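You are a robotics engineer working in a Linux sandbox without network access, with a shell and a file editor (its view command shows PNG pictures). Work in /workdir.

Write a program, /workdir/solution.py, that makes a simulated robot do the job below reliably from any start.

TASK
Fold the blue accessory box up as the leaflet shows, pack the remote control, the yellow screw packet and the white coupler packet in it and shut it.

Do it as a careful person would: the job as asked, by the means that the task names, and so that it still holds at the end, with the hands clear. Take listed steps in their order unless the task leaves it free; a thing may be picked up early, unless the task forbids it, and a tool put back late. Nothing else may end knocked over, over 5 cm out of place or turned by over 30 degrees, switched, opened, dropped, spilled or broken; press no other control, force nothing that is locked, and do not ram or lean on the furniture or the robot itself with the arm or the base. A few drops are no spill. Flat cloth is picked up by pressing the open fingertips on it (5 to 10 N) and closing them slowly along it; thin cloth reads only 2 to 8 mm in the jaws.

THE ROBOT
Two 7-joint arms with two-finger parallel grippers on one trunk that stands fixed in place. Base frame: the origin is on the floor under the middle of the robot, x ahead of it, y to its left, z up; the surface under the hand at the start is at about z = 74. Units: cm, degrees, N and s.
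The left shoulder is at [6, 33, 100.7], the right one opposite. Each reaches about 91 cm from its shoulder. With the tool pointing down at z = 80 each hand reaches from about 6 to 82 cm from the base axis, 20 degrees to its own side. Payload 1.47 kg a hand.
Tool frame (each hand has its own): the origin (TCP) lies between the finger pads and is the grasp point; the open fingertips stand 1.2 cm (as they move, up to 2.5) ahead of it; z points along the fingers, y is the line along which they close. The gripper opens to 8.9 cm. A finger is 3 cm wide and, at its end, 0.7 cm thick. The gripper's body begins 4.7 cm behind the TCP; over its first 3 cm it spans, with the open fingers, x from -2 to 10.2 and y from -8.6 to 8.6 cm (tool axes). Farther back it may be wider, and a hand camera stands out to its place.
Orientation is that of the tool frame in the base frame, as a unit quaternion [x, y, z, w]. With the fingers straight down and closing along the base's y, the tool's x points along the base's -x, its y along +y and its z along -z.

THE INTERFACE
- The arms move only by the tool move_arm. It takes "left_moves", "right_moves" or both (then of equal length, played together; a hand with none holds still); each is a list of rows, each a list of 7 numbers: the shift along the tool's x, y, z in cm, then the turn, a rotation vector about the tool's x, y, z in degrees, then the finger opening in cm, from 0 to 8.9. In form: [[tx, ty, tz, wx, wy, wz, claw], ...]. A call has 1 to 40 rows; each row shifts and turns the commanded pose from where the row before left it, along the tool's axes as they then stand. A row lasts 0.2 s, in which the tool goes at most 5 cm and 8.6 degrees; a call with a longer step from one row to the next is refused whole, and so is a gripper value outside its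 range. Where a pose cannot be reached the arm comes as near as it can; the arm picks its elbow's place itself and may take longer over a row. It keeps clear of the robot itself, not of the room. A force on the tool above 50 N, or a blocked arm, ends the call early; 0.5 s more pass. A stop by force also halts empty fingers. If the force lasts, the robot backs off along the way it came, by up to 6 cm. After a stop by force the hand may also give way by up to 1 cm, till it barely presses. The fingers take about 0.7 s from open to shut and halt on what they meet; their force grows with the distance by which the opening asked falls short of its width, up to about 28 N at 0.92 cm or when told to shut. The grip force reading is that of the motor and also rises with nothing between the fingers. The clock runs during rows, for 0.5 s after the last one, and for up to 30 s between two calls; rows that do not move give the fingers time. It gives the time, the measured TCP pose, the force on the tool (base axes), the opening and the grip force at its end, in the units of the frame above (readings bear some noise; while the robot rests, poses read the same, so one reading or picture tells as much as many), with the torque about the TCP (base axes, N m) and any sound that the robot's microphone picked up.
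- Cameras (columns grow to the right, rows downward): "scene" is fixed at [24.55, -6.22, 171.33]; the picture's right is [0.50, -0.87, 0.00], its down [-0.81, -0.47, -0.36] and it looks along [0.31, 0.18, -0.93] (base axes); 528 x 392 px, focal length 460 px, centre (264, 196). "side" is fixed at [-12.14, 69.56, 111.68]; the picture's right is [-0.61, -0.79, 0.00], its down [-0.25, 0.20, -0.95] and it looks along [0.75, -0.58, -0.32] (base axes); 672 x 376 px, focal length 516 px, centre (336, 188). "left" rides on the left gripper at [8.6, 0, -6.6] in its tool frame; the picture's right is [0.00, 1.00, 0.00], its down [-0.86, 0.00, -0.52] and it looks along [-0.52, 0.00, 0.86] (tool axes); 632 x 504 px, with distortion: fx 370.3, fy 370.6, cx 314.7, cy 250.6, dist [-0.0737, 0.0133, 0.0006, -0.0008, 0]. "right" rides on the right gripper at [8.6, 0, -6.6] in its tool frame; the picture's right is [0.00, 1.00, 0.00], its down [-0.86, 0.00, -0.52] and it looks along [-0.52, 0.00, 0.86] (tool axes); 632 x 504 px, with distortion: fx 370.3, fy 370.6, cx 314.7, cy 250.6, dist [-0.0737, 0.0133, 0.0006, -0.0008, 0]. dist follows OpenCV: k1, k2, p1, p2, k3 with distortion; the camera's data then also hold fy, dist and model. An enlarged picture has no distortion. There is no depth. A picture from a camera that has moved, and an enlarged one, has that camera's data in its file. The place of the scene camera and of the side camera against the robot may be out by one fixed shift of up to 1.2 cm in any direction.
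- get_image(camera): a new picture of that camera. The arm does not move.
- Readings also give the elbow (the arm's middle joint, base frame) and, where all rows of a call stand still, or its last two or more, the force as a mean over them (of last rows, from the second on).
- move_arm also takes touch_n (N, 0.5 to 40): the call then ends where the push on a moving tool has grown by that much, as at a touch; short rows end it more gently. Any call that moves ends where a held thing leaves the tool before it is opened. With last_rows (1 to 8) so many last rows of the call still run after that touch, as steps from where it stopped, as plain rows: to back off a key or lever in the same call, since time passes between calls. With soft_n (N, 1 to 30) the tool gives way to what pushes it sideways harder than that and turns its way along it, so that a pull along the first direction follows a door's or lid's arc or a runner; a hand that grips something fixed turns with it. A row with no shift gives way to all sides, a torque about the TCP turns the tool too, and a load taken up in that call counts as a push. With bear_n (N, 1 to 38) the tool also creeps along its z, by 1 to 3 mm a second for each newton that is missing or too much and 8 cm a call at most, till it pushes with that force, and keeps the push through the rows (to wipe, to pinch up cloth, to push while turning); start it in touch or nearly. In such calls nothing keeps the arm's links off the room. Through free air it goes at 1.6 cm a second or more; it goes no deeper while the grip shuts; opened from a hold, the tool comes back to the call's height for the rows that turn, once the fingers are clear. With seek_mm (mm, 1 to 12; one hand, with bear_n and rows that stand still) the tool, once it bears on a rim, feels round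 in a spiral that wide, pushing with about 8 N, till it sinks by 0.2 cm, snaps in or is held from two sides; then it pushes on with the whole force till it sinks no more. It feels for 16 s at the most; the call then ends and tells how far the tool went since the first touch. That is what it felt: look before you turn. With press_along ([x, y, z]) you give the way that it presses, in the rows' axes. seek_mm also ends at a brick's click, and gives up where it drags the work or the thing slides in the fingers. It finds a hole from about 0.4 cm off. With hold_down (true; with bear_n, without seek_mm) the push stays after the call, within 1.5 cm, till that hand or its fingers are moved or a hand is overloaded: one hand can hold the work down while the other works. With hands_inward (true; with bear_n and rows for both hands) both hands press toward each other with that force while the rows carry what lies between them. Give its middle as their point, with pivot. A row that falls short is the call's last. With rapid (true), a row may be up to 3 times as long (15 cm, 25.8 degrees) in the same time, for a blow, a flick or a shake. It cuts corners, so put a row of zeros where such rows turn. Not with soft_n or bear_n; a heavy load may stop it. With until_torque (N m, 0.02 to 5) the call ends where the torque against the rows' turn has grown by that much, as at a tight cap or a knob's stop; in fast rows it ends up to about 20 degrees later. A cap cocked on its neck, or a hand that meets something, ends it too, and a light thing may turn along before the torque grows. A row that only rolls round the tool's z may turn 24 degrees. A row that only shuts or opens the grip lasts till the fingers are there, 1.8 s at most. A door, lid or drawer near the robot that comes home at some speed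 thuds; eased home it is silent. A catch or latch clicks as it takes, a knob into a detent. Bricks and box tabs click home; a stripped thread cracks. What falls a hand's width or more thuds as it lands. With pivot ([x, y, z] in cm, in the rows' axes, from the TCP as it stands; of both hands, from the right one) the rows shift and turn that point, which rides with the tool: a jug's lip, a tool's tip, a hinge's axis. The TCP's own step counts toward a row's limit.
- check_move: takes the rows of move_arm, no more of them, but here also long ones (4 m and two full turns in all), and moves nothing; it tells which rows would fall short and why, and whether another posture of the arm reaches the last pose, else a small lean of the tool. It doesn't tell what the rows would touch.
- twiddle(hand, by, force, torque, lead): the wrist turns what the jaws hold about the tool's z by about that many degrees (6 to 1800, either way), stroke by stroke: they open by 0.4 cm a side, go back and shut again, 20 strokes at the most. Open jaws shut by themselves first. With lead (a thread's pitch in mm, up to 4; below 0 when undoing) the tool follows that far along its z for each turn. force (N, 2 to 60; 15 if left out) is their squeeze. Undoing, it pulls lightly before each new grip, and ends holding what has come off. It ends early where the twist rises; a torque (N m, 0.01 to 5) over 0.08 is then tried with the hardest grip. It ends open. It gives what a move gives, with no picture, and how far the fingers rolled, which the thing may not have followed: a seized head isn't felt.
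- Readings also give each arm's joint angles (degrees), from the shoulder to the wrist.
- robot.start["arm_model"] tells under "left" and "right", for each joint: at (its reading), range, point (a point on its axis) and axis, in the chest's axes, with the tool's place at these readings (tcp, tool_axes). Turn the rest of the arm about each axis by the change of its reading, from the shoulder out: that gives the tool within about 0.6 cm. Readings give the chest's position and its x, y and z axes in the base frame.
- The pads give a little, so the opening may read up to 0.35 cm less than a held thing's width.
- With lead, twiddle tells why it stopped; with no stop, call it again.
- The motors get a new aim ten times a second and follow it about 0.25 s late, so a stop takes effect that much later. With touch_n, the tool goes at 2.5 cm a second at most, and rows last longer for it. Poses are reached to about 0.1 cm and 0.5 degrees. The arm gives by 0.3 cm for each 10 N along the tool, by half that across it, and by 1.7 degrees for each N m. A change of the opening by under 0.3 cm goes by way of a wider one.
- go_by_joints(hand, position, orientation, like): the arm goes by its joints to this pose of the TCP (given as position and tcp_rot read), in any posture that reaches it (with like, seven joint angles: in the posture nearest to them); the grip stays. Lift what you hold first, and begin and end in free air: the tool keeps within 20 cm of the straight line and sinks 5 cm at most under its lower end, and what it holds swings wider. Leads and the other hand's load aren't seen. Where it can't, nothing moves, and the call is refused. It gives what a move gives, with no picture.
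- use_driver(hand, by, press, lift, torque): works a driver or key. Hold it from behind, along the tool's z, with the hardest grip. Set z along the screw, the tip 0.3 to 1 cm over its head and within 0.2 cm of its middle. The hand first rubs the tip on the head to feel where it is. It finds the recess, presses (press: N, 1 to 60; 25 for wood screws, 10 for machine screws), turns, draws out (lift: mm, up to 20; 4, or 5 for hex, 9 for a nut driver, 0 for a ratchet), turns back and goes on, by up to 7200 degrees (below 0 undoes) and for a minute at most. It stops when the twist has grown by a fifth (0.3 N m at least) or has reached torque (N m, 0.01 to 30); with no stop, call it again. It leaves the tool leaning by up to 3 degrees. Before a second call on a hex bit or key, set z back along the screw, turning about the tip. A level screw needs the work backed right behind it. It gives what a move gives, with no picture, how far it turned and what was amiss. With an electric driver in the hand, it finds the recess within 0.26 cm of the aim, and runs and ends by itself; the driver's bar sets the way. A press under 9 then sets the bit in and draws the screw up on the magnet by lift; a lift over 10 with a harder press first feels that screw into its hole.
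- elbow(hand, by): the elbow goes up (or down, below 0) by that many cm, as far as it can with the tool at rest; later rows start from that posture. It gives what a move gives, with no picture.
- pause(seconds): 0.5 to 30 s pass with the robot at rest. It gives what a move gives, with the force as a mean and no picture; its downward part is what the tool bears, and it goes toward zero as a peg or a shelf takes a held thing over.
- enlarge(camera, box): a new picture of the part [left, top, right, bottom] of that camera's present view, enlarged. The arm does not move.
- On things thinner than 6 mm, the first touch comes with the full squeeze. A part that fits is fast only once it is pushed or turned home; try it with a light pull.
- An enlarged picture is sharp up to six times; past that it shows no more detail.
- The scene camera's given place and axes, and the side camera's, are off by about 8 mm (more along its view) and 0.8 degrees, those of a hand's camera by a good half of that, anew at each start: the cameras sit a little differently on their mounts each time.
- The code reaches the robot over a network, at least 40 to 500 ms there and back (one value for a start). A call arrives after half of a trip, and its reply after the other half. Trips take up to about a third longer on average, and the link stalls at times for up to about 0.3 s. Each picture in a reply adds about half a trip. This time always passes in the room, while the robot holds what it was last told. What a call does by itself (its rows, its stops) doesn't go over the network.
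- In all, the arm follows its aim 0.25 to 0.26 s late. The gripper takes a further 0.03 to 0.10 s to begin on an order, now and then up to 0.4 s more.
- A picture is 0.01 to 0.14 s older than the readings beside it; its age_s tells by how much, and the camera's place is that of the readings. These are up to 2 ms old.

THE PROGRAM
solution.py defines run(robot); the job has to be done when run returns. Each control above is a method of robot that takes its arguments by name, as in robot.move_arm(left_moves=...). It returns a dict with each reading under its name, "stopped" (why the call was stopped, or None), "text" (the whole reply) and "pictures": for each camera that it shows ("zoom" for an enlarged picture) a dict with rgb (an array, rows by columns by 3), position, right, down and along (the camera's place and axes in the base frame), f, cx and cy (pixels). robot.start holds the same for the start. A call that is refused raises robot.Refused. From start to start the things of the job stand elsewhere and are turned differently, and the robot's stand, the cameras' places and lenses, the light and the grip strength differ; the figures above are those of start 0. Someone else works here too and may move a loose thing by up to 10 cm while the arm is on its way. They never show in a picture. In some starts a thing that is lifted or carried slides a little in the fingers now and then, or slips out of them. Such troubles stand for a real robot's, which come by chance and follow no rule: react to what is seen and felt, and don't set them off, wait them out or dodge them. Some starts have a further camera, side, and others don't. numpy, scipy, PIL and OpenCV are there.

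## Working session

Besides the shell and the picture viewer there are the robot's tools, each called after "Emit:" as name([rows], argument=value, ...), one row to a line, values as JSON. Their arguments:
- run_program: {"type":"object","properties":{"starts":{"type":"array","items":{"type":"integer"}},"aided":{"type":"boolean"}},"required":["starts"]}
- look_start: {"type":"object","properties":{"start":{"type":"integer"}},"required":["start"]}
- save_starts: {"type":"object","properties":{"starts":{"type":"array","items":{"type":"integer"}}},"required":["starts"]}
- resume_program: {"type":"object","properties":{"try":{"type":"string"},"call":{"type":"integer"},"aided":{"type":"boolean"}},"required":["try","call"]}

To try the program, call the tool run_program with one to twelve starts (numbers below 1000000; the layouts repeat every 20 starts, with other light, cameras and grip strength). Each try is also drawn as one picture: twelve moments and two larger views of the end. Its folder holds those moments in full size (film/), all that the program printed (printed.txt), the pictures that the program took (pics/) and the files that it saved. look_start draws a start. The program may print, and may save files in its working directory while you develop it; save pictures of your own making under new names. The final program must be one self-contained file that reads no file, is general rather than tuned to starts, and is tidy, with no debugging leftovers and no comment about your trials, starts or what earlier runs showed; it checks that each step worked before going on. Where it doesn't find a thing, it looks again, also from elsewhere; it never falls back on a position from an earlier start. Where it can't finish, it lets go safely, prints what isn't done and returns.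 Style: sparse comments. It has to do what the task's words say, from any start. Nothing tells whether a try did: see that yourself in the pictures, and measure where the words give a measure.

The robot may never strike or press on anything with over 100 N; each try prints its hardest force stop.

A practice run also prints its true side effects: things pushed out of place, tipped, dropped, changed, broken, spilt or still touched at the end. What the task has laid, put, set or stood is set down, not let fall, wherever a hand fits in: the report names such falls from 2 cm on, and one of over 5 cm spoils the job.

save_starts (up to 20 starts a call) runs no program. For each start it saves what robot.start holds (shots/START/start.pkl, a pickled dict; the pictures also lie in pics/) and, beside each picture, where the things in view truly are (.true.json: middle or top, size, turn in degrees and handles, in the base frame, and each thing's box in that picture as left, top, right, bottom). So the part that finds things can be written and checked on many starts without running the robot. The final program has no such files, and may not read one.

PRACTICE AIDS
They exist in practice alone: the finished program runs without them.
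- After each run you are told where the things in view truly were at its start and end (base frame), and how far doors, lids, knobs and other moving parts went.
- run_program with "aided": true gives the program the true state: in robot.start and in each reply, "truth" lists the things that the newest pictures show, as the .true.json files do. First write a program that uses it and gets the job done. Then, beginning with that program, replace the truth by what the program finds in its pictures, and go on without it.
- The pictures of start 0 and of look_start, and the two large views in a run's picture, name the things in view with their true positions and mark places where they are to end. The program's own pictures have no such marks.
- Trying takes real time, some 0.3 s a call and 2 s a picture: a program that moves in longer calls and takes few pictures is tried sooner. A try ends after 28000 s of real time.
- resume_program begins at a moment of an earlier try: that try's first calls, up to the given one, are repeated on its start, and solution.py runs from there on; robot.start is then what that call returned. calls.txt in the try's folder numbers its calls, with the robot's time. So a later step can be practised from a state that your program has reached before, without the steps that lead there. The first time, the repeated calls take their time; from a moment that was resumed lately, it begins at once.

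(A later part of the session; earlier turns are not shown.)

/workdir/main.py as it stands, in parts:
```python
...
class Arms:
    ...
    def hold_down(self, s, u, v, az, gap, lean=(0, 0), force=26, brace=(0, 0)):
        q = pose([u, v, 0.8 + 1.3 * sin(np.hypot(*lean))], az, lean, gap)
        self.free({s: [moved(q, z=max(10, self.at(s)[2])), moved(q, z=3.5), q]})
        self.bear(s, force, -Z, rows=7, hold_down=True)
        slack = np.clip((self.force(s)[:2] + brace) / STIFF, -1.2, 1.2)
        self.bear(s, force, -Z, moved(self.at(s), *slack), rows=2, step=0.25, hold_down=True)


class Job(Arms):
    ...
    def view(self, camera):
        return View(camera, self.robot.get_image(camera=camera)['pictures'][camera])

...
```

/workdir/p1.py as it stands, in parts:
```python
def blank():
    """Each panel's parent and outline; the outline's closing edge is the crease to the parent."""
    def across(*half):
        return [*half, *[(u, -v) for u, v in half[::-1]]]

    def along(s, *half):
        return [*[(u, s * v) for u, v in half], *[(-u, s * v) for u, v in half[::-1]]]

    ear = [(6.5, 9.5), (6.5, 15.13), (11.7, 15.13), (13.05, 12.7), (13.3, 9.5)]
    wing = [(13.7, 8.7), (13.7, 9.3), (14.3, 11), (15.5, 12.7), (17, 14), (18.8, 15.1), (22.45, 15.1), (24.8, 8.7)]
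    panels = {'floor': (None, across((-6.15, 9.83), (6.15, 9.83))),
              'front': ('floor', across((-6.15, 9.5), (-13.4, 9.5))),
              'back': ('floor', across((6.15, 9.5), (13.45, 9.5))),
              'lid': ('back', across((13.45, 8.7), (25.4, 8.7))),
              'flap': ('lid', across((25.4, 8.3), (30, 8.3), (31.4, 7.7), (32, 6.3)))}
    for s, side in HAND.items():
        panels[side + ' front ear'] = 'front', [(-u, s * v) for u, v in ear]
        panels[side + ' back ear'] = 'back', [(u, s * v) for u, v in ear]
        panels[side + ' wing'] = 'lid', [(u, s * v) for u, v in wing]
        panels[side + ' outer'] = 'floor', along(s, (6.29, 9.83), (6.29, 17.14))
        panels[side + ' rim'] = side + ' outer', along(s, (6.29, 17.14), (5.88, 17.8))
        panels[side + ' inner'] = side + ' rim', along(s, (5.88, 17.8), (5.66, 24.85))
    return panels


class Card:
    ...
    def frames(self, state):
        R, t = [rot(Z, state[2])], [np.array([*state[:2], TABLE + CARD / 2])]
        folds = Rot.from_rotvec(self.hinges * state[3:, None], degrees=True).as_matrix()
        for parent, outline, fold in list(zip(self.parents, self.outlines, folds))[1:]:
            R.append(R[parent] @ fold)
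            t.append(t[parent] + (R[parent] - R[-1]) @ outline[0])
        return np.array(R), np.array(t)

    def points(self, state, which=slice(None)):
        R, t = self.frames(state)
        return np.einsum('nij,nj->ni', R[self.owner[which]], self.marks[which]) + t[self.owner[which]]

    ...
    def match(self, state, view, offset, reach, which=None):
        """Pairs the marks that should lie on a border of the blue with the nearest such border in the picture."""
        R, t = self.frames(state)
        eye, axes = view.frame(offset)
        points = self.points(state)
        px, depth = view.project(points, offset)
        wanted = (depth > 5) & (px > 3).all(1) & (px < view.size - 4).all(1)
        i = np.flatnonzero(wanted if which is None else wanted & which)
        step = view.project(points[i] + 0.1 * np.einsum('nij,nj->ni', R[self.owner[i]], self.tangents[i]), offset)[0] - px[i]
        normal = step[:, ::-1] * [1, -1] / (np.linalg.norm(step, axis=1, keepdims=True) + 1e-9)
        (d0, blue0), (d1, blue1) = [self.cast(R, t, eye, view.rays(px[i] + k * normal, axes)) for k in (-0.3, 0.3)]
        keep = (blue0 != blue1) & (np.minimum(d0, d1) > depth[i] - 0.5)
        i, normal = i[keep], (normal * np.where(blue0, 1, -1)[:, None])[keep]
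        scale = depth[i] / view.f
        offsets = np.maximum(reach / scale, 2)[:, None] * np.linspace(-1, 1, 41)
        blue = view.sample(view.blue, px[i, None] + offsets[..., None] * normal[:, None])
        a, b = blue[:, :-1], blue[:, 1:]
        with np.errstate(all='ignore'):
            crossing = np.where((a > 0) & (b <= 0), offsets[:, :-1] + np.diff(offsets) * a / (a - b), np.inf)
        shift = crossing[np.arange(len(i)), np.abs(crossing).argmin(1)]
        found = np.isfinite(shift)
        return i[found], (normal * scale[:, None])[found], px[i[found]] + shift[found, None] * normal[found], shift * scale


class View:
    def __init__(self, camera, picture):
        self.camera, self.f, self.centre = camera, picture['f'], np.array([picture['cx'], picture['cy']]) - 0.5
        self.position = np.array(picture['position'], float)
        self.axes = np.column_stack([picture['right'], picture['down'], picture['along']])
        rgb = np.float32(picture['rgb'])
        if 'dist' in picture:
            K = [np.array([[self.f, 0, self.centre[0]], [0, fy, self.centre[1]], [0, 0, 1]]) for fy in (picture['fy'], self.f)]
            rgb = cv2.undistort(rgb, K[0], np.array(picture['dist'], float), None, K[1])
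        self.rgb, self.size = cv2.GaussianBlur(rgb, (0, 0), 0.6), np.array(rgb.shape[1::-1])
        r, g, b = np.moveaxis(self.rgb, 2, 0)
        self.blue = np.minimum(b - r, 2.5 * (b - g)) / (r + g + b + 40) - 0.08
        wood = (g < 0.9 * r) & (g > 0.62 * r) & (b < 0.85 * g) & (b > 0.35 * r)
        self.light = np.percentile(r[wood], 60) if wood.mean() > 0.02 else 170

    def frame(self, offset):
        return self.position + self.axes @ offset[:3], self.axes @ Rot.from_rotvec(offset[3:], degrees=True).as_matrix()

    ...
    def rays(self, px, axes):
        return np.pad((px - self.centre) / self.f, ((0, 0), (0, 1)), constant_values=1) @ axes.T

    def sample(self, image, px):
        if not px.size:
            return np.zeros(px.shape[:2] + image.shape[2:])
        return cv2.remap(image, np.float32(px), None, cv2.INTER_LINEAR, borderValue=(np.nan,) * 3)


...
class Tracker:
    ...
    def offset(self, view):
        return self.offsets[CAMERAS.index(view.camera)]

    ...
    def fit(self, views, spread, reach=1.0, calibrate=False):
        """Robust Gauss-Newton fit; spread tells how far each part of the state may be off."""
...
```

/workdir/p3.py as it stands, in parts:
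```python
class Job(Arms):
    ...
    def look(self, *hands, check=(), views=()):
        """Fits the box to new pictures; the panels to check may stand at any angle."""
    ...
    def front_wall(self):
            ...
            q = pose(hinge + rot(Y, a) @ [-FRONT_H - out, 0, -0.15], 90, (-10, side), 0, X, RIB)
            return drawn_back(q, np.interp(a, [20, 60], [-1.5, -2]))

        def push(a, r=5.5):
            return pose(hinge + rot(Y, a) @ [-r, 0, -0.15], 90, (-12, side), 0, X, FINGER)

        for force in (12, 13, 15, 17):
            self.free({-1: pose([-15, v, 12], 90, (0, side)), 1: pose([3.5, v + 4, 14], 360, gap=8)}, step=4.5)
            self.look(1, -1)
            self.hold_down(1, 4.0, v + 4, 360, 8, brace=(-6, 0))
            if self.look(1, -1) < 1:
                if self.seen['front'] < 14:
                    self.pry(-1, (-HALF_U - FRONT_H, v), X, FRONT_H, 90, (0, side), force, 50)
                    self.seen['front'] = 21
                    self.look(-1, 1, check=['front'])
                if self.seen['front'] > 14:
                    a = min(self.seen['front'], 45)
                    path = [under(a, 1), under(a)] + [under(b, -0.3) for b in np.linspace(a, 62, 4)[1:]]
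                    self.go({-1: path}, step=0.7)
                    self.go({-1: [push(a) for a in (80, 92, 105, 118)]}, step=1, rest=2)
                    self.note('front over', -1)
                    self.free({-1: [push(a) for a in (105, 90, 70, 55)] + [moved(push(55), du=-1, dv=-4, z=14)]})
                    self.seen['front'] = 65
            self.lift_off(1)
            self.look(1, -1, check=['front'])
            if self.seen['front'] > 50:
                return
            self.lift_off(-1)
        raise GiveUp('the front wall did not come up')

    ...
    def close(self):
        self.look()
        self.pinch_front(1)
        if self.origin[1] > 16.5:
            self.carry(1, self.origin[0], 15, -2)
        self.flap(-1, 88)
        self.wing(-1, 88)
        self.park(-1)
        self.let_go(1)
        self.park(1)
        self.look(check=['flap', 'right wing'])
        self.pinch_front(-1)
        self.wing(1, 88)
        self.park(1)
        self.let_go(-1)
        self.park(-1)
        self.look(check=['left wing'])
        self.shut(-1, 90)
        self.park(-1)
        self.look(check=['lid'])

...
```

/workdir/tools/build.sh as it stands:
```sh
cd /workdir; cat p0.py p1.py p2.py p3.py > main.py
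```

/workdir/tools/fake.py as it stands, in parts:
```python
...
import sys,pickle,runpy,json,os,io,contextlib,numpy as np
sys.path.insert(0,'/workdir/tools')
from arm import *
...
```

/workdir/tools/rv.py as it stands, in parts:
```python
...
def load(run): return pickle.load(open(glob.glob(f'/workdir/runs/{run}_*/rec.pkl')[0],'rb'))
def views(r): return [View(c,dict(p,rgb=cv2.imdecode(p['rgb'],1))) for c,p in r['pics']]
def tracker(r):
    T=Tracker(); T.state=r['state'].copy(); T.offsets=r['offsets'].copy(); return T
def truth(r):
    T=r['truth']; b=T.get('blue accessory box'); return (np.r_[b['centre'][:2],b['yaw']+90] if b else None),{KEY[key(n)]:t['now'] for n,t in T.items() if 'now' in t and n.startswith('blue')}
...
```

View /tmp/m.png

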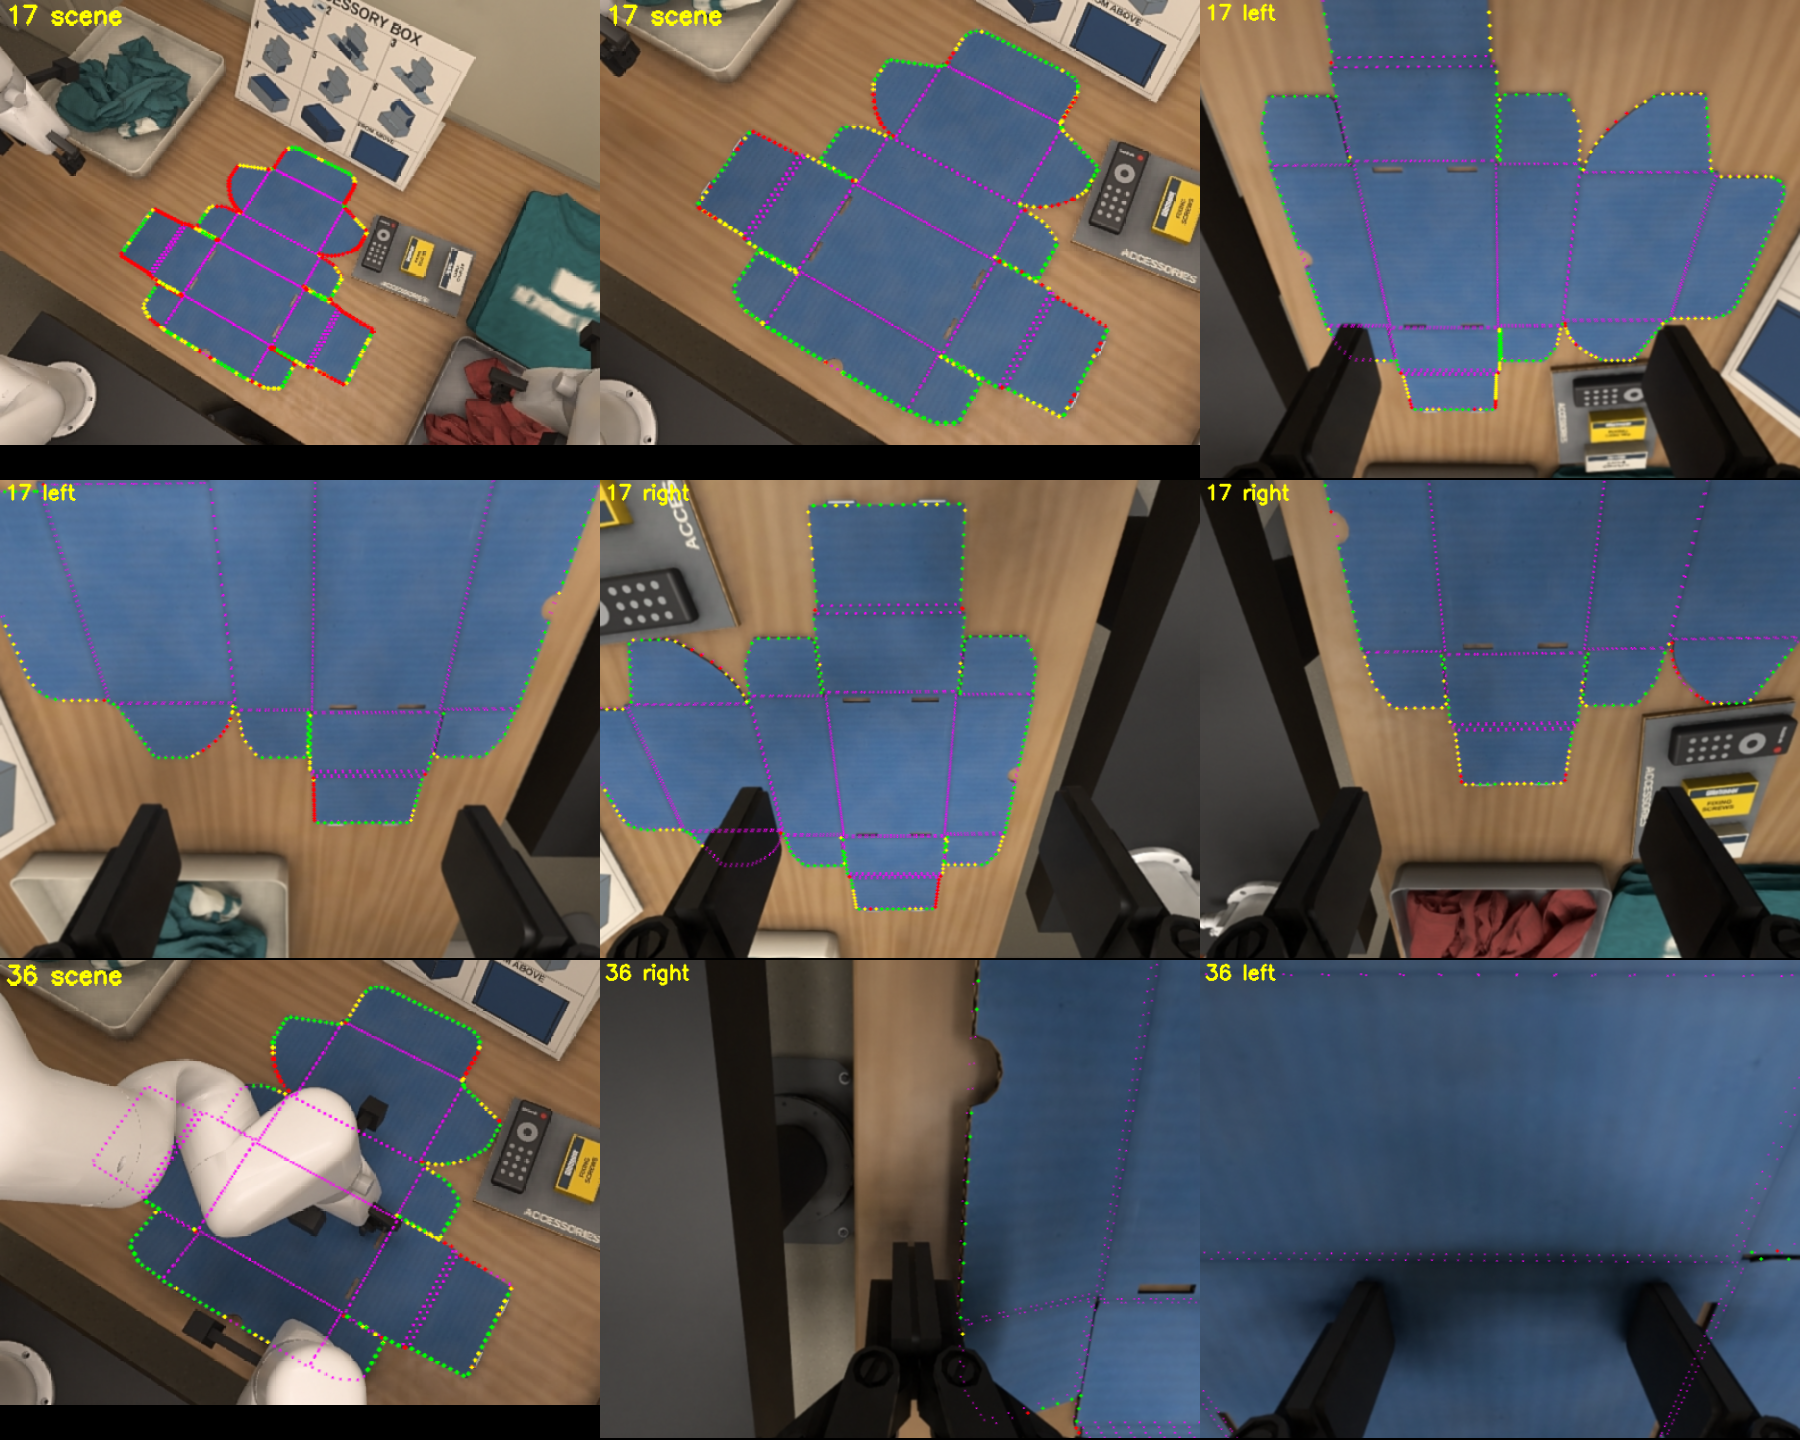

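```bash
cd /workdir; python3 - <<'E'
s=open('p1.py').read()
s=s.replace("""        found = np.isfinite(shift)
        return i[found], (normal * scale[:, None])[found], px[i[found]] + shift[found, None] * normal[found], shift * scale
""","""        found = np.isfinite(shift)
        i, normal, scale, shift = i[found], normal[found], scale[found], shift[found]
        tint = view.sample(view.tint, px[i, None] + (shift[:, None] + np.arange(-3, 4))[..., None] * normal[:, None])
        fall = np.nan_to_num(np.diff(tint)).clip(None, -1e-3) ** 2
        shift += fall @ np.arange(-2.5, 3) / fall.sum(1)
        return i, normal * scale[:, None], px[i] + shift[:, None] * normal, np.r_[shift * scale, np.full((~found).sum(), np.inf)]
""")
s=s.replace("        wood = (g","        self.tint = b - r\n        wood = (g")
open('p1.py','w').write(s)
E
sh tools/build.sh; cat > tools/outl.py <<'E'
import sys; sys.path.insert(0,'/workdir/tools')
from rv import *
acc={}
for run in sys.argv[1:]:
  for r in load(run):
    if r['tag']!='survey': continue
    V=views(r)[-5:]; T=tracker(r); T.state[3:]=0; sp=np.r_[3,3,5,np.zeros(17)]; T.fit(V,sp,1,True); print(T.state[:3]-truth(r)[0],np.round(T.shares,2),T.doubt[:3]); print(T.offsets)
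    C=T.card; R,t=C.frames(T.state)
    for v in V:
        o=T.offset(v); i,n,q,m=C.match(T.state,v,o,0.5); eye,ax=v.frame(o); d=v.rays(q,ax); P=C.points(T.state)[i]
        Q=eye+d*((P[:,2]-eye[2])/d[:,2])[:,None]; e=(Q-P)@R[0]
        for k,ee,dep in zip(i,e,np.linalg.norm(P-eye,axis=1)/v.f):
            if C.marks[k,2]<0 or dep>0.12: continue
            ol=C.outlines[C.owner[k]]; out=np.cross(C.tangents[k],Z); out*=np.sign(out@(C.marks[k]-ol.mean(0)))
            nm=C.names[C.owner[k]].replace('left ','').replace('right ','').replace('front ear','ear').replace('back ear','ear'); p=abs(C.marks[k,:2]).round(1)
            acc.setdefault((nm,tuple(abs(C.tangents[k,:2]).round(2))),{}).setdefault(tuple(p),[]).append(ee@out)
for k,d in acc.items():
    print(k[0],np.array(k[1]),' '.join(f'({p[0]},{p[1]}){np.median(v)*100:+.0f}' for p,v in sorted(d.items())[::1+len(d)//7]))
E
python3 tools/outl.py 043
```

```text
[-0.04  0.11  0.34] [0.97 0.87 0.92 0.86 0.88] [0.01 0.01 0.05]
[[-0.86  0.01 -0.01  0.03 -0.32 -0.71]
 [-0.42 -0.4  -0.37  0.27 -0.13 -0.3 ]
 [-0.46  0.16 -0.35  0.52  0.28  0.01]]
front [0. 1.] (13.4,1.2)-0 (13.4,2.8)+2 (13.4,4.4)+2 (13.4,5.9)+2 (13.4,7.5)+2 (13.4,9.1)+2
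back [0. 1.] (13.4,9.1)+0
lid [0. 1.] (25.4,8.3)+3
lid [1. 0.] (25.0,8.7)-0
flap [1. 0.] (25.8,8.3)-4 (26.6,8.3)-4 (27.3,8.3)-5 (28.1,8.3)-7 (28.8,8.3)-8 (29.6,8.3)-8
flap [0.92 0.39] (30.4,8.2)-3 (31.0,7.8)-4
flap [0.39 0.92] (31.6,7.4)-1 (31.8,6.6)+7
flap [0. 1.] (32.0,0.4)+1 (32.0,2.0)+2 (32.0,3.5)+5 (32.0,5.1)+4
ear [0. 1.] (6.5,9.9)-1 (6.5,11.5)-6 (6.5,13.1)-5 (6.5,14.7)-8
ear [1. 0.] (6.9,15.1)-1 (7.8,15.1)+1 (8.7,15.1)+1 (9.5,15.1)+0 (10.4,15.1)+0 (11.3,15.1)+1
ear [0.49 0.87] (11.9,14.7)-4 (12.4,13.9)-5 (12.8,13.1)-5
ear [0.08 1.  ] (13.1,11.5)-5 (13.1,12.3)-4 (13.2,10.7)-5 (13.3,9.9)-7
wing [0. 1.] (13.7,9.0)-12
wing [0.33 0.94] (13.8,9.7)-5 (14.2,10.6)-4
wing [0.58 0.82] (14.5,11.3)-8 (14.9,11.8)-8 (15.3,12.4)-14
wing [0.76 0.65] (15.9,13.0)-16 (16.6,13.7)-16
wing [0.85 0.52] (17.3,14.2)-14 (17.9,14.6)-9 (18.5,14.9)-6
wing [1. 0.] (19.2,15.1)-6 (19.9,15.1)-7 (20.6,15.1)-7 (21.4,15.1)-7 (22.1,15.1)-6
wing [0.34 0.94] (22.6,14.7)+1 (23.1,13.3)-1 (23.6,11.9)-1 (24.1,10.5)-2 (24.7,9.1)-6
outer [0. 1.] (6.3,10.2)-9 (6.3,11.9)-6 (6.3,13.5)-6 (6.3,15.1)-0 (6.3,16.7)+0
rim [0.53 0.85] (6.1,17.5)-26
inner [0.03 1.  ] (5.7,22.1)-6 (5.7,23.7)-9 (5.8,19.0)-3 (5.8,20.5)-4 (5.9,18.2)-2
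inner [1. 0.] (0.4,24.8)-4 (2.0,24.8)-1 (3.6,24.8)+6 (5.3,24.8)-5
```

```bash
cd /workdir; python3 - <<'E'
s=open('p1.py').read()
s=s.replace("ear = [(6.5, 9.5), (6.5, 15.13), (11.7, 15.13), (13.05, 12.7), (13.3, 9.5)]","ear = [(6.52, 9.5), (6.58, 15.13), (11.65, 15.13), (13, 12.7), (13.24, 9.5)]")
s=s.replace("wing = [(13.7, 8.7), (13.7, 9.3), (14.3, 11), (15.5, 12.7), (17, 14), (18.8, 15.1), (22.45, 15.1), (24.8, 8.7)]","wing = [(13.7, 8.7), (13.8, 9.3), (14.35, 10.97), (15.6, 12.6), (17.1, 13.9), (18.85, 15.03), (22.48, 15.03), (24.75, 8.7)]")
s=s.replace("across((25.4, 8.3), (30, 8.3), (31.4, 7.7), (32, 6.3))","across((25.4, 8.27), (30, 8.22), (31.4, 7.65), (32.03, 6.4))")
s=s.replace("along(s, (6.29, 9.83), (6.29, 17.14))","along(s, (6.25, 9.83), (6.25, 17.14))").replace("along(s, (6.29, 17.14), (5.88, 17.8))","along(s, (5.85, 17.14), (5.85, 17.8))").replace("along(s, (5.88, 17.8), (5.66, 24.85))","along(s, (5.85, 17.8), (5.57, 24.81))")
open('p1.py','w').write(s)
s=open('p3.py').read()
s=s.replace("""            self.look(1, -1)
            self.hold_down(1, 4.0, v + 4, 360, 8, brace=(-6, 0))
            if self.look(1, -1) < 1:""","""            self.look()
            self.hold_down(1, 4.0, v + 4, 360, 8, brace=(-6, 0))
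            if self.look(-1) < 1:""").replace("self.look(-1, 1, check=['front'])","self.look(-1, check=['front'])").replace("self.look(1, -1, check=['front'])","self.look(-1, check=['front'])")
open('p3.py','w').write(s)
E
sh tools/build.sh; python3 tools/outl.py 043 | head -4
```

```text
[-0.04  0.11  0.35] [0.98 0.9  0.93 0.89 0.93] [0.01 0.01 0.05]
[[-1.27 -0.14  0.05 -0.04 -0.1  -0.8 ]
 [-0.43 -0.35 -0.34  0.34 -0.11 -0.27]
 [-0.46  0.18 -0.31  0.54  0.28 -0.06]]
```

Emit:
run_program(starts=[0,5,9], aided=true)

```text
start 0: the program ran to its end; ended at 285 s after 119 calls; force stops 4, the hardest at 83 N; side effects: accessory box right front ear is still touched; accessory box right back ear is still touched; picture: runs/044_start0/film.png
truly, at the start (base frame, cm): blue accessory box middle [38.7, 15.6, 74.1], turned -89.0 degrees; remote control middle [59.8, -2.4, 75.8], turned -82.0 degrees; blue accessory box inside top [39.1, 15.6, 74.3], turned -89.0 degrees; yellow screw packet middle [60.9, -9.7, 75.8], turned -82.0 degrees; white coupler packet middle [62.0, -17.1, 75.8], turned -82.0 degrees; blue accessory box left outer wall middle [38.4, 29.1, 74.1], turned to 0.0 degrees (shut 90.0, open 0.0); blue accessory box back wall middle [48.5, 15.8, 74.1], turned to -0.0 degrees (shut 90.0, open 0.0); blue accessory box left back ear middle [48.1, 28.1, 74.1], turned to 0.0 degrees (shut 90.0, open 0.0); blue accessory box left wall top middle [38.3, 33.1, 74.1], turned to 0.0 degrees (shut 90.0, open 0.0); blue accessory box front wall middle [28.9, 15.4, 74.1], turned to 0.0 degrees (shut 90.0, open 0.0); blue accessory box left front ear middle [28.7, 27.7, 74.1], turned to -0.0 degrees (shut 90.0, open 0.0); blue accessory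 box left inner wall middle [38.2, 37.0, 74.1], turned to 0.0 degrees (shut 90.0, open 0.0); blue accessory box lid middle [58.1, 16.0, 74.1], turned to -0.0 degrees (shut 90.0, open 0.0); blue accessory box right inner wall middle [39.1, -5.8, 74.1], turned to 0.0 degrees (shut 90.0, open 0.0); blue accessory box left lid wing middle [57.9, 27.5, 74.1], turned to 0.0 degrees (shut 90.0, open 0.0); red t-shirt middle [37.0, -37.0, 77.3]
truly, at the end (base frame, cm): blue accessory box middle [41.9, 11.1, 74.3], turned -76.0 degrees; remote control middle [59.8, -2.4, 75.8], turned -82.0 degrees; blue accessory box inside top [42.3, 11.1, 74.5], turned -76.0 degrees; yellow screw packet middle [60.9, -9.7, 75.8], turned -82.0 degrees; white coupler packet middle [62.0, -17.1, 75.8], turned -82.0 degrees; blue accessory box left front ear middle [35.8, 19.8, 78.3], turned to 80.7 degrees (shut 90.0, open 0.0); blue accessory box right front ear middle [40.0, 1.8, 78.0], turned to 112.1 degrees (shut 90.0, open 0.0); blue accessory box right back ear middle [48.3, 3.8, 78.2], turned to 110.2 degrees (shut 90.0, open 0.0); blue accessory box left outer wall middle [38.7, 24.2, 74.5], turned to -0.9 degrees (shut 90.0, open 0.0); blue accessory box left back ear middle [43.8, 21.4, 78.5], turned to 85.9 degrees (shut 90.0, open 0.0); blue accessory box right outer wall middle [45.0, -2.1, 74.2], turned to 1.6 degrees (shut 90.0, open 0.0); blue accessory box left wall top middle [37.8, 28.0, 74.5], turned to 0.6 degrees (shut 90.0, open 0.0); blue accessory box front wall middle [35.5, 9.5, 77.9], turned to 82.8 degrees (shut 90.0, open 0.0); blue accessory box back wall middle [48.7, 12.7, 77.8], turned to 75.8 degrees (shut 90.0, open 0.0); blue accessory box right wall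 top middle [46.0, -5.9, 74.3], turned to 0.9 degrees (shut 90.0, open 0.0); blue accessory box left inner wall middle [36.8, 31.9, 74.5], turned to 0.1 degrees (shut 90.0, open 0.0)
truly, parts that move: blue accessory box left outer wall turns from 90 (shut) to 0 (open) degrees: 0 at the start, -2 to 0.3 on the way, -0.9 at the end; blue accessory box back wall turns from 90 (shut) to 0 (open) degrees: -0 at the start, -0 to 137.5 on the way, 75.8 at the end; blue accessory box left back ear turns from 90 (shut) to 0 (open) degrees: 0 at the start, -0.7 to 157.6 on the way, 85.9 at the end; blue accessory box left wall top turns from 90 (shut) to 0 (open) degrees: 0 at the start, 0 to 0.6 on the way, 0.6 at the end; blue accessory box front wall turns from 90 (shut) to 0 (open) degrees: 0 at the start, -32.5 to 137.2 on the way, 82.8 at the end; blue accessory box left front ear turns from 90 (shut) to 0 (open) degrees: -0 at the start, -3.5 to 172 on the way, 80.7 at the end; blue accessory box left inner wall turns from 90 (shut) to 0 (open) degrees: 0 at the start, 0 to 0.1 on the way, 0.1 at the end; blue accessory box lid turns from 90 (shut) to 0 (open) degrees: -0 at the start, -0.7 to 2.9 on the way, 0.3 at the end
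6. ] F[-3. -1.  9.] g0.32 fw=9 bw=86 box[ 6.1  0.2 -0.8]
[52] back over: l[16.1  3.1 11.8] F[1. 0. 8.] g0.29 fw=-32 l=3 bw=138 box[10.3  0.4  0.2]
[56] look: [38.6 15.7  2.2] sh[0.7 0.5 0.9] e[0.01 0.08 0.23] bw=60.5/60
[65] look: [42.8 13.8 -0.1] sh[0.4 0.6 0.6] e[-0.01  0.19 -0.07] bw=55.6/55
[67] ear over: r[-3.  -6.3  2.3] F[ 1. -0.  1.] g0.00 rfe=170
   >> 69 stopped in row 13 (right hand): the force on the tool passed its limit at 50 N (the readings are from after the stop)
[70] ear over: r[ 4.9 -6.1  3.1] F[-1. -1.  0.] g0.00 rbe=153 rfe=93 bw=58
[78] look: [43.  14.  -0.1] sh[0.4 0.7 0.6] e[-0.02  0.19 -0.14] rfe=93.5/93 rbe=84.6/83
[83] ears pinched: r[ 0.  -9.4  2.1] F[ 0. -1.  0.] g0.29 fw=69 rbe=93 bw=63
[89] look: [42.1 12.2  8.4] sh[0.6 0.6 0.9] e[0.09 0.13 0.42] fw=87.4/88 bw=83.7/83 rfe=93.5/117! rbe=84.6/113!
[91] ear over: l[-3.2  6.2  2. ] F[4. 3. 2.] g0.00 lfe=172
[94] ear over: l[3.7 6.  2.1] F[-1.  0.  0.] g0.00 lbe=158 lfe=95 box[ 0.1 -0.  -1.4]
[99] look: [42.4 12.3  7.9] sh[0.6 0.6 0.8] e[0.05 0.09 0.92] lfe=94.9/95 lbe=86.0/nan rbe=120.4/114
[104] side 60: l[-2.4 16.6 10.4] F[-0. -1. -0.] g0.00 r[-0.2 -9.6  0.3] F[-4. -2. 18.] g0.53  box[-0.6 -2.5  5.1]
[106] roll 120: l[-2.4  7.9  5.3] F[0. 0. 0.] g4.68 lbe=86 box[-0.6 -2.5  4.1]
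[108] squeezed: l[-2.4  9.5  1.4] F[ 1. -5.  0.] g1.37 lfe=59 lbe=77 box[-0.5 -2.4  4.1]
   >> 109 stopped in row 8 (left hand): the force on the tool passed its limit at 51 N (the readings are from after the stop)
[109] pressed: l[-2.   9.4  0.5] F[-7.  0. 23.] g1.20 lfe=62 box[-0.4 -2.4  4.1]
[111] relaxed: l[-2.   9.4  1.7] F[-1. -0. -0.] g3.00 lfe=75 lbe=87 bw=80 box[-0.3 -2.1  4.1]
[112] squeezed: l[-2.2  9.3  1.3] F[ 2. -4. -0.] g1.32 lfe=67 box[-0.5 -1.9  4.1]
   >> 113 stopped in row 4 (left hand): the force on the tool passed its limit at 83 N (the readings are from after the stop)
[113] pressed: l[-1.8  8.9  0.6] F[-4. -2. 13.] g1.08 lfe=70 box[-0.3 -2.1  4.1]
[115] relaxed: l[-1.8  9.   1.7] F[-1.  0. -1.] g2.98 lfe=75 rfe=114 lbe=99 fw=84 box[-0.4 -1.6  4.1]
[116] squeezed: l[-2.2  9.4  1.3] F[ 1. -3.  0.] g1.21 lfe=70 lbe=86 box[-0.4 -1.5  4.1]
   >> 117 stopped in row 4 (left hand): the force on the tool passed its limit at 53 N (the readings are from after the stop)
[117] pressed: l[-1.8  9.1  0.6] F[-4. -0. 12.] g0.96 lfe=74 box[-0.4 -1.7  4.1]
[119] relaxed: l[-1.9  9.1  1.7] F[-0.  0. -0.] g3.01 lfe=81 rbe=110 bw=76 box[-0.5 -1.2  6.1]
GIVEUP the left wall did not lock
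t 285.4 real 741

start 5: the program ran to its end; ended at 560 s after 231 calls; force stops 2, the hardest at 73 N; side effects: none; picture: runs/044_start5/film.png
truly, at the start (base frame, cm): blue accessory box middle [34.3, 21.5, 74.1], turned -68.0 degrees; remote control middle [58.0, 2.5, 75.8], turned -85.0 degrees; blue accessory box inside top [34.7, 21.7, 74.3], turned -68.0 degrees; yellow screw packet middle [58.7, -4.8, 75.8], turned -85.0 degrees; white coupler packet middle [59.3, -12.3, 75.8], turned -85.0 degrees; blue accessory box right inner wall middle [42.3, 1.7, 74.1], turned to 0.0 degrees (shut 90.0, open 0.0); goods board middle [57.7, -4.9, 74.5], turned -85.0 degrees; blue accessory box right wall top middle [40.8, 5.3, 74.1], turned to 0.0 degrees (shut 90.0, open 0.0); blue accessory box back wall middle [43.4, 25.2, 74.1], turned to -0.0 degrees (shut 90.0, open 0.0); blue accessory box right outer wall middle [39.4, 9.0, 74.1], turned to 0.0 degrees (shut 90.0, open 0.0); blue accessory box right back ear middle [47.9, 13.8, 74.1], turned to 0.0 degrees (shut 90.0, open 0.0); blue accessory box left back ear middle [38.7, 36.5, 74.1], turned to 0.0 degrees (shut 90.0, open 0.0); blue accessory box lid middle [52.4, 28.8, 74.1], turned to -0.0 degrees (shut 90.0, open 0.0); blue accessory box right front ear middle [29.9, 6.5, 74.1], turned to -0.0 degrees (shut 90.0, open 0.0); blue accessory box left outer wall middle [29.3, 34.0, 74.1], turned to 0.0 degrees (shut 90.0, open 0.0); blue accessory box front wall middle [25.2, 17.9, 74.1], turned to 0.0 degrees (shut 90.0, open 0.0)
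truly, at the end (base frame, cm): blue accessory box middle [42.4, 14.4, 74.1], turned -95.0 degrees; remote control middle [42.8, 14.4, 75.1], turned -95.0 degrees; blue accessory box inside top [42.8, 14.4, 74.3], turned -95.0 degrees; yellow screw packet middle [43.7, 19.9, 75.1], turned -99.0 degrees; white coupler packet middle [42.5, 8.2, 75.1], turned -92.0 degrees; red t-shirt middle [37.0, -32.0, 77.3]; grey washing basket middle [38.0, -32.6, 76.0], turned -90.0 degrees; blue accessory box left lid wing middle [42.8, 23.2, 83.2], turned to 88.4 degrees (shut 90.0, open 0.0); blue accessory box left wall top middle [43.2, 23.9, 81.5], turned to 86.4 degrees (shut 90.0, open 0.0); blue accessory box left front ear middle [39.9, 24.1, 77.6], turned to 89.6 degrees (shut 90.0, open 0.0); blue accessory box left outer wall middle [43.2, 24.2, 77.8], turned to 89.6 degrees (shut 90.0, open 0.0); blue accessory box left inner wall middle [43.2, 23.5, 77.9], turned to 93.0 degrees (shut 90.0, open 0.0); blue accessory box tuck flap middle [36.2, 14.9, 88.2], turned to 57.6 degrees (shut 90.0, open 0.0); blue accessory box left back ear middle [46.5, 23.6, 77.6], turned to 89.6 degrees (shut 90.0, open 0.0); blue accessory box lid middle [43.9, 14.3, 85.3], turned to 48.8 degrees (shut 90.0, open 0.0); folded teal t-shirt middle [70.5, -32.4, 76.9], turned -89.0 degrees
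truly, parts that move: blue accessory box right inner wall turns from 90 (shut) to 0 (open) degrees: 0 at the start, -0.3 to 100.4 on the way, 97.5 at the end; blue accessory box right wall top turns from 90 (shut) to 0 (open) degrees: 0 at the start, -0.2 to 92.9 on the way, 81.9 at the end; blue accessory box back wall turns from 90 (shut) to 0 (open) degrees: -0 at the start, -0 to 137.8 on the way, 91.1 at the end; blue accessory box right outer wall turns from 90 (shut) to 0 (open) degrees: 0 at the start, -0.5 to 90.3 on the way, 89.7 at the end; blue accessory box right back ear turns from 90 (shut) to 0 (open) degrees: 0 at the start, 0 to 154 on the way, 89.6 at the end; blue accessory box left back ear turns from 90 (shut) to 0 (open) degrees: 0 at the start, -1.2 to 163.1 on the way, 89.6 at the end; blue accessory box lid turns from 90 (shut) to 0 (open) degrees: -0 at the start, -2.3 to 86.8 on the way, 48.8 at the end; blue accessory box right front ear turns from 90 (shut) to 0 (open) degrees: -0 at the start, -3.2 to 172 on the way, 89.6 at the end
ing left the tool
[131] squeezed: r[-2.3 -9.4  1.4] F[-0.  5.  0.] g0.95 riw=100 rwt=80 box[ 0.4  0.1 -0.7]
[141] look: [42.5 25.9 -1.2] sh[0.9] e[ 0.05  0.   -0.21] bw=85.3/nan liw=100.1/93
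[142] goods: yel e[-0.4 -0.1  0.   0. ] whi e[  4.5 -15.8   0.  -88.7] FIXED rem e[-0.6 -0.1  0.  -1. ]
[144] found: yel e[-0.2 -0.1  0.   0. ]
[147] gripped: r[ 17.1 -29.9   2. ] F[ 0. -0. -0.] g4.61 
[150] look: [42.5 25.9 -1.2] sh[0.6 0.5] e[ 0.05 -0.03 -0.17] liw=100.1/93
[150] held: yel [0.89 2.13 9.02] az1 e[-0.  -0.1  0.3  0.3]
[152] down: r[0.7 2.5 1.7] F[ 1. -1.  5.] g4.61 
[157] stowed: yel [0.73 5.75 0.3 ] az177 e[-0.1  0.   0.   0.3]
[159] found: whi e[-0.2 -0.   0.   0.3]
[162] gripped: r[ 17.8 -37.4   1.9] F[-0.  0.  0.] g4.13  box[0.  0.5 1.2]
[166] look: [42.4 26.4 -1. ] sh[0.1 0.1 0.1] e[-0.12  0.   -0.97] rbe=95.3/90
[166] held: whi [ 0.31 -2.95  9.02] az-0 e[-0.3 -0.1 -0.1  0. ]
[168] down: r[ 0.6 -2.4  1.5] F[-0.  0.  5.] g4.13  box[ 0.1 -0.   1. ]
[173] stowed: whi [ 0.4  -6.19  0.3 ] az3 e[-0.2  0.   0.  -0.3]
[175] found: rem e[ -7.2 -10.8   0.   32. ] FIXED
[178] gripped: r[ 16.5 -23.1   2.3] F[-0.  1.  0.] g4.00  box[ 0.  -0.4  1. ]
[181] look: [42.4 26.  -1.1] sh[0.5 0.5] e[ 0.04 -0.   -1.07] liw=100.1/93
[181] held: rem [-1.44  0.62  8.67] az100 e[ -1.7   0.4   0.2 -80. ]
[183] down: r[0.6 0.  1.6] F[ 0. -2.  3.] g4.00  box[0.1 0.  1.1]
[187] stowed: rem [0.08 1.07 0.3 ] az-3 e[-0.5  1.1  0.  -3.3] FIXED
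[190] look: [42.5 26.  -1.1] sh[0.8] e[ 0.05  0.02 -1.13] liw=100.7/93
[192] pinched: l[-6.   3.1  3.5] F[-1.  0.  1.] g0.31 
[195] flap held: r[ 6.9 -4.6 23.6] F[1. 0. 0.] g0.32 l=5
[201] wing over: r[ 5.9 -5.4 14.2] F[-0. -2. -0.] g1.62 rlw=161 l=-2 tf=55
[208] look: [42.6 14.9 -2.8] sh[0.8] e[-0.05  0.07 -0.85] tf=54.2/55 liw=100.7/93 rlw=87.3/87
[210] pinched: r[-6.2 -3.   3.5] F[-0.  0.  0.] g0.27 bw=90
[213] wing over: l[ 5.9  5.6 14.4] F[-0.  1. -0.] g1.60 llw=160
[220] look: [42.4 14.8 -3.2] sh[0.8] e[-0.07  0.06 -0.21] llw=86.5/86 liw=100.7/93
[223] lid: r[-1.6 -1.9 12.9] F[-2.  2.  3.] g4.15 tf=110 l=45 llw=88
[224] lid: r[-2.1 -1.9 11.2] F[1. 2. 3.] g4.34 l=56 box[ 0.9 -0.3  0.2]
[225] lid: r[-2.2 -1.9 10.9] F[-3. -7. 20.] g5.03 tf=104 box[ 1.  -0.3  0.2]
[226] lid: r[-2.7 -2.   8.4] F[2. 1. 2.] g5.57 tf=92 l=73 fw=91 box[ 1.2 -0.3  0.2]
[227] lid down: r[-5.5 -2.   6.4] F[-1. -3. 11.] g7.19 tf=50 l=87 box[ 0.3 -0.3 -0.8]
[231] look: [41.8 14.5 -5. ] sh[0.7] e[-0.59  0.12 -0.01] l=54.6/49 tf=86.9/58! liw=100.7/93
t 560.1 real 1357

start 9: the program ran to its end; ended at 255 s after 107 calls; force stops 10, the hardest at 65 N; side effects: accessory box front is still touched; picture: runs/044_start9/film.png
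truly, at the start (base frame, cm): blue accessory box middle [53.2, 9.9, 74.1], turned -93.0 degrees; remote control middle [65.0, -19.2, 75.8], turned -8.0 degrees; blue accessory box inside top [53.6, 9.9, 74.3], turned -93.0 degrees; yellow screw packet middle [72.3, -20.3, 75.8], turned -8.0 degrees; white coupler packet middle [79.7, -21.3, 75.8], turned -8.0 degrees; blue accessory box left back ear middle [63.5, 21.6, 74.1], turned to 0.0 degrees (shut 90.0, open 0.0); blue accessory box left outer wall middle [54.0, 23.4, 74.1], turned to 0.0 degrees (shut 90.0, open 0.0); blue accessory box back wall middle [63.0, 9.4, 74.1], turned to -0.0 degrees (shut 90.0, open 0.0); blue accessory box left wall top middle [54.2, 27.4, 74.1], turned to 0.0 degrees (shut 90.0, open 0.0); blue accessory box left lid wing middle [73.3, 20.3, 74.1], turned to 0.0 degrees (shut 90.0, open 0.0); blue accessory box left inner wall middle [54.4, 31.3, 74.1], turned to 0.0 degrees (shut 90.0, open 0.0); blue accessory box lid middle [72.6, 8.9, 74.1], turned to -0.0 degrees (shut 90.0, open 0.0); blue accessory box left front ear middle [44.2, 22.7, 74.1], turned to -0.0 degrees (shut 90.0, open 0.0); blue accessory box right inner wall middle [52.1, -11.5, 74.1], turned to 0.0 degrees (shut 90.0, open 0.0); blue accessory box right wall top middle [52.3, -7.5, 74.1], turned to 0.0 degrees (shut 90.0, open 0.0); blue accessory box front wall middle [43.5, 10.4, 74.1], turned to 0.0 degrees (shut 90.0, open 0.0)
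truly, at the end (base frame, cm): blue accessory box middle [46.7, 16.5, 80.6], turned -101.0 degrees; remote control middle [65.0, -19.2, 75.8], turned -8.0 degrees; blue accessory box inside top [46.3, 16.6, 80.4], turned -101.0 degrees; yellow screw packet middle [72.3, -20.3, 75.8], turned -8.0 degrees; white coupler packet middle [79.7, -21.3, 75.8], turned -8.0 degrees; blue accessory box front wall middle [54.4, 15.1, 83.5], turned to -65.0 degrees (shut 90.0, open 0.0); blue accessory box lid middle [50.4, 15.9, 74.4], turned to 56.1 degrees (shut 90.0, open 0.0); blue accessory box left front ear middle [56.6, 27.2, 83.4], turned to 0.4 degrees (shut 90.0, open 0.0); blue accessory box tuck flap middle [59.5, 14.2, 74.2], turned to 1.1 degrees (shut 90.0, open 0.0); blue accessory box right front ear middle [51.4, 3.3, 83.8], turned to -18.2 degrees (shut 90.0, open 0.0); blue accessory box left lid wing middle [52.5, 27.1, 74.5], turned to 1.2 degrees (shut 90.0, open 0.0); blue accessory box back wall middle [42.6, 17.3, 77.7], turned to 124.6 degrees (shut 90.0, open 0.0); blue accessory box left outer wall middle [49.2, 29.8, 80.6], turned to 0.4 degrees (shut 90.0, open 0.0); blue accessory box right outer wall middle [44.3, 3.8, 78.7], turned to 30.0 degrees (shut 90.0, open 0.0); blue accessory box left back ear middle [44.8, 29.4, 77.9], turned to -0.8 degrees (shut 90.0, open 0.0); blue accessory box right wall top middle [43.6, 0.4, 76.8], turned to -13.0 degrees (shut 90.0, open 0.0)
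truly, parts that move: blue accessory box left back ear turns from 90 (shut) to 0 (open) degrees: 0 at the start, -7.7 to 0.1 on the way, -0.8 at the end; blue accessory box left outer wall turns from 90 (shut) to 0 (open) degrees: 0 at the start, -2 to 0.5 on the way, 0.4 at the end; blue accessory box back wall turns from 90 (shut) to 0 (open) degrees: -0 at the start, -0 to 139.8 on the way, 124.6 at the end; blue accessory box left wall top turns from 90 (shut) to 0 (open) degrees: 0 at the start, 0 to 0 on the way, 0 at the end; blue accessory box left lid wing turns from 90 (shut) to 0 (open) degrees: 0 at the start, 0 to 4.7 on the way, 1.2 at the end; blue accessory box left inner wall turns from 90 (shut) to 0 (open) degrees: 0 at the start, 0 to 0 on the way, -0 at the end; blue accessory box lid turns from 90 (shut) to 0 (open) degrees: -0 at the start, -0 to 78.5 on the way, 56.1 at the end; blue accessory box left front ear turns from 90 (shut) to 0 (open) degrees: -0 at the start, -0 to 1.5 on the way, 0.4 at the end
t 50 N (the readings are from after the stop)
   >> 60 stopped in row 4 (left hand): the force on the tool passed its limit at 57 N (the readings are from after the stop)
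[68] look: [45.2 14.1 -0.5] sh[0.2 0.3 0.  0.2] e[-0.83  0.3  -0.54] FIXED fw=102.5/-95! bw=64.9/135! low=4.6/-0 rlw=-5.1/0
   >> 69 stopped in row 18 (right hand): the force on the tool passed its limit at 54 N (the readings are from after the stop)
   >> 70 stopped in row 6 (right hand): the force on the tool passed its limit at 61 N (the readings are from after the stop)
[70] ear over: r[ -2.  -15.8   2.4] F[-1. -3.  9.] g0.01 fw=-76 rwt=-19 row=30 riw=-9 l=53 rbe=-32 rlw=-4 box[-0.1  0.2 -2. ]
   >> 71 stopped in row 5 (right hand): the force on the tool passed its limit at 62 N (the readings are from after the stop)
[73] ear over: r[ 4.9 -7.   2.2] F[  1. -14.  -0.] g0.01 rfe=92 rlw=-9 l=62 rwt=-12 llw=5 bw=131 box[  0.2   3.5 -16. ]
[82] look: [46.8 20.7 -4.6] sh[0.2 0.  0.  0.2] e[ 0.83  5.76 -0.55] FIXED fw=-90.6/-74! bw=63.1/132! l=86.0/60! rfe=55.1/49 rbe=0.0/nan row=-4.7/14! rwt=-0.8/-12!
   >> 83 stopped in row 18 (right hand): the force on the tool passed its limit at 57 N (the readings are from after the stop)
   >> 84 stopped in row 4 (right hand): the force on the tool passed its limit at 54 N (the readings are from after the stop)
[84] ear over: r[ -4.  -15.3   1.3] F[-1. -5.  8.] g0.01 fw=-66 rwt=-16 rbe=-47 riw=-28 row=50 l=46 rlw=-13 llw=4 bw=136 box[ 0.5  0.  -1. ]
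   >> 85 stopped in row 7 (right hand): the force on the tool passed its limit at 51 N (the readings are from after the stop)
[87] ear over: r[ 5.4 -6.6  2.7] F[  3. -11.  -2.] g0.01 fw=-82 rfe=74 rlw=-16 l=65 rwt=-18 bw=126 riw=-19 box[  0.7   3.2 -14. ]
[96] look: [47.2 20.6 -9. ] sh[0.2 0.1 0.  0.2] e[0.7 4.6 0. ] FIXED fw=-72.4/-68 bw=56.8/124! l=69.9/60! lfe=12.1/0! rfe=50.6/49 rbe=124.3/nan
   >> 97 stopped in row 19 (right hand): the force on the tool passed its limit at 57 N (the readings are from after the stop)
   >> 98 stopped in row 4 (right hand): the force on the tool passed its limit at 65 N (the readings are from after the stop)
[98] ear over: r[ -3.7 -14.3   0.8] F[ 0. -1.  7.] g0.01 fw=-63 rbe=-53 rwt=-17 riw=-36 row=59 l=52 rlw=-13 bw=128 box[0.4 0.3 1. ]
[107] look: [ 46.6  16.7 -10.9] sh[0.2 0.1 0.  0.2] e[-0.1   0.19  0.14] fw=-76.7/-65! bw=60.9/125! l=69.4/56! lbe=4.3/-1 llw=6.8/1 low=7.2/0 rfe=70.3/-18! rbe=53.0/nan row=19.9/30!
GIVEUP the right ears did not stay in
t 252.8 real 588
```

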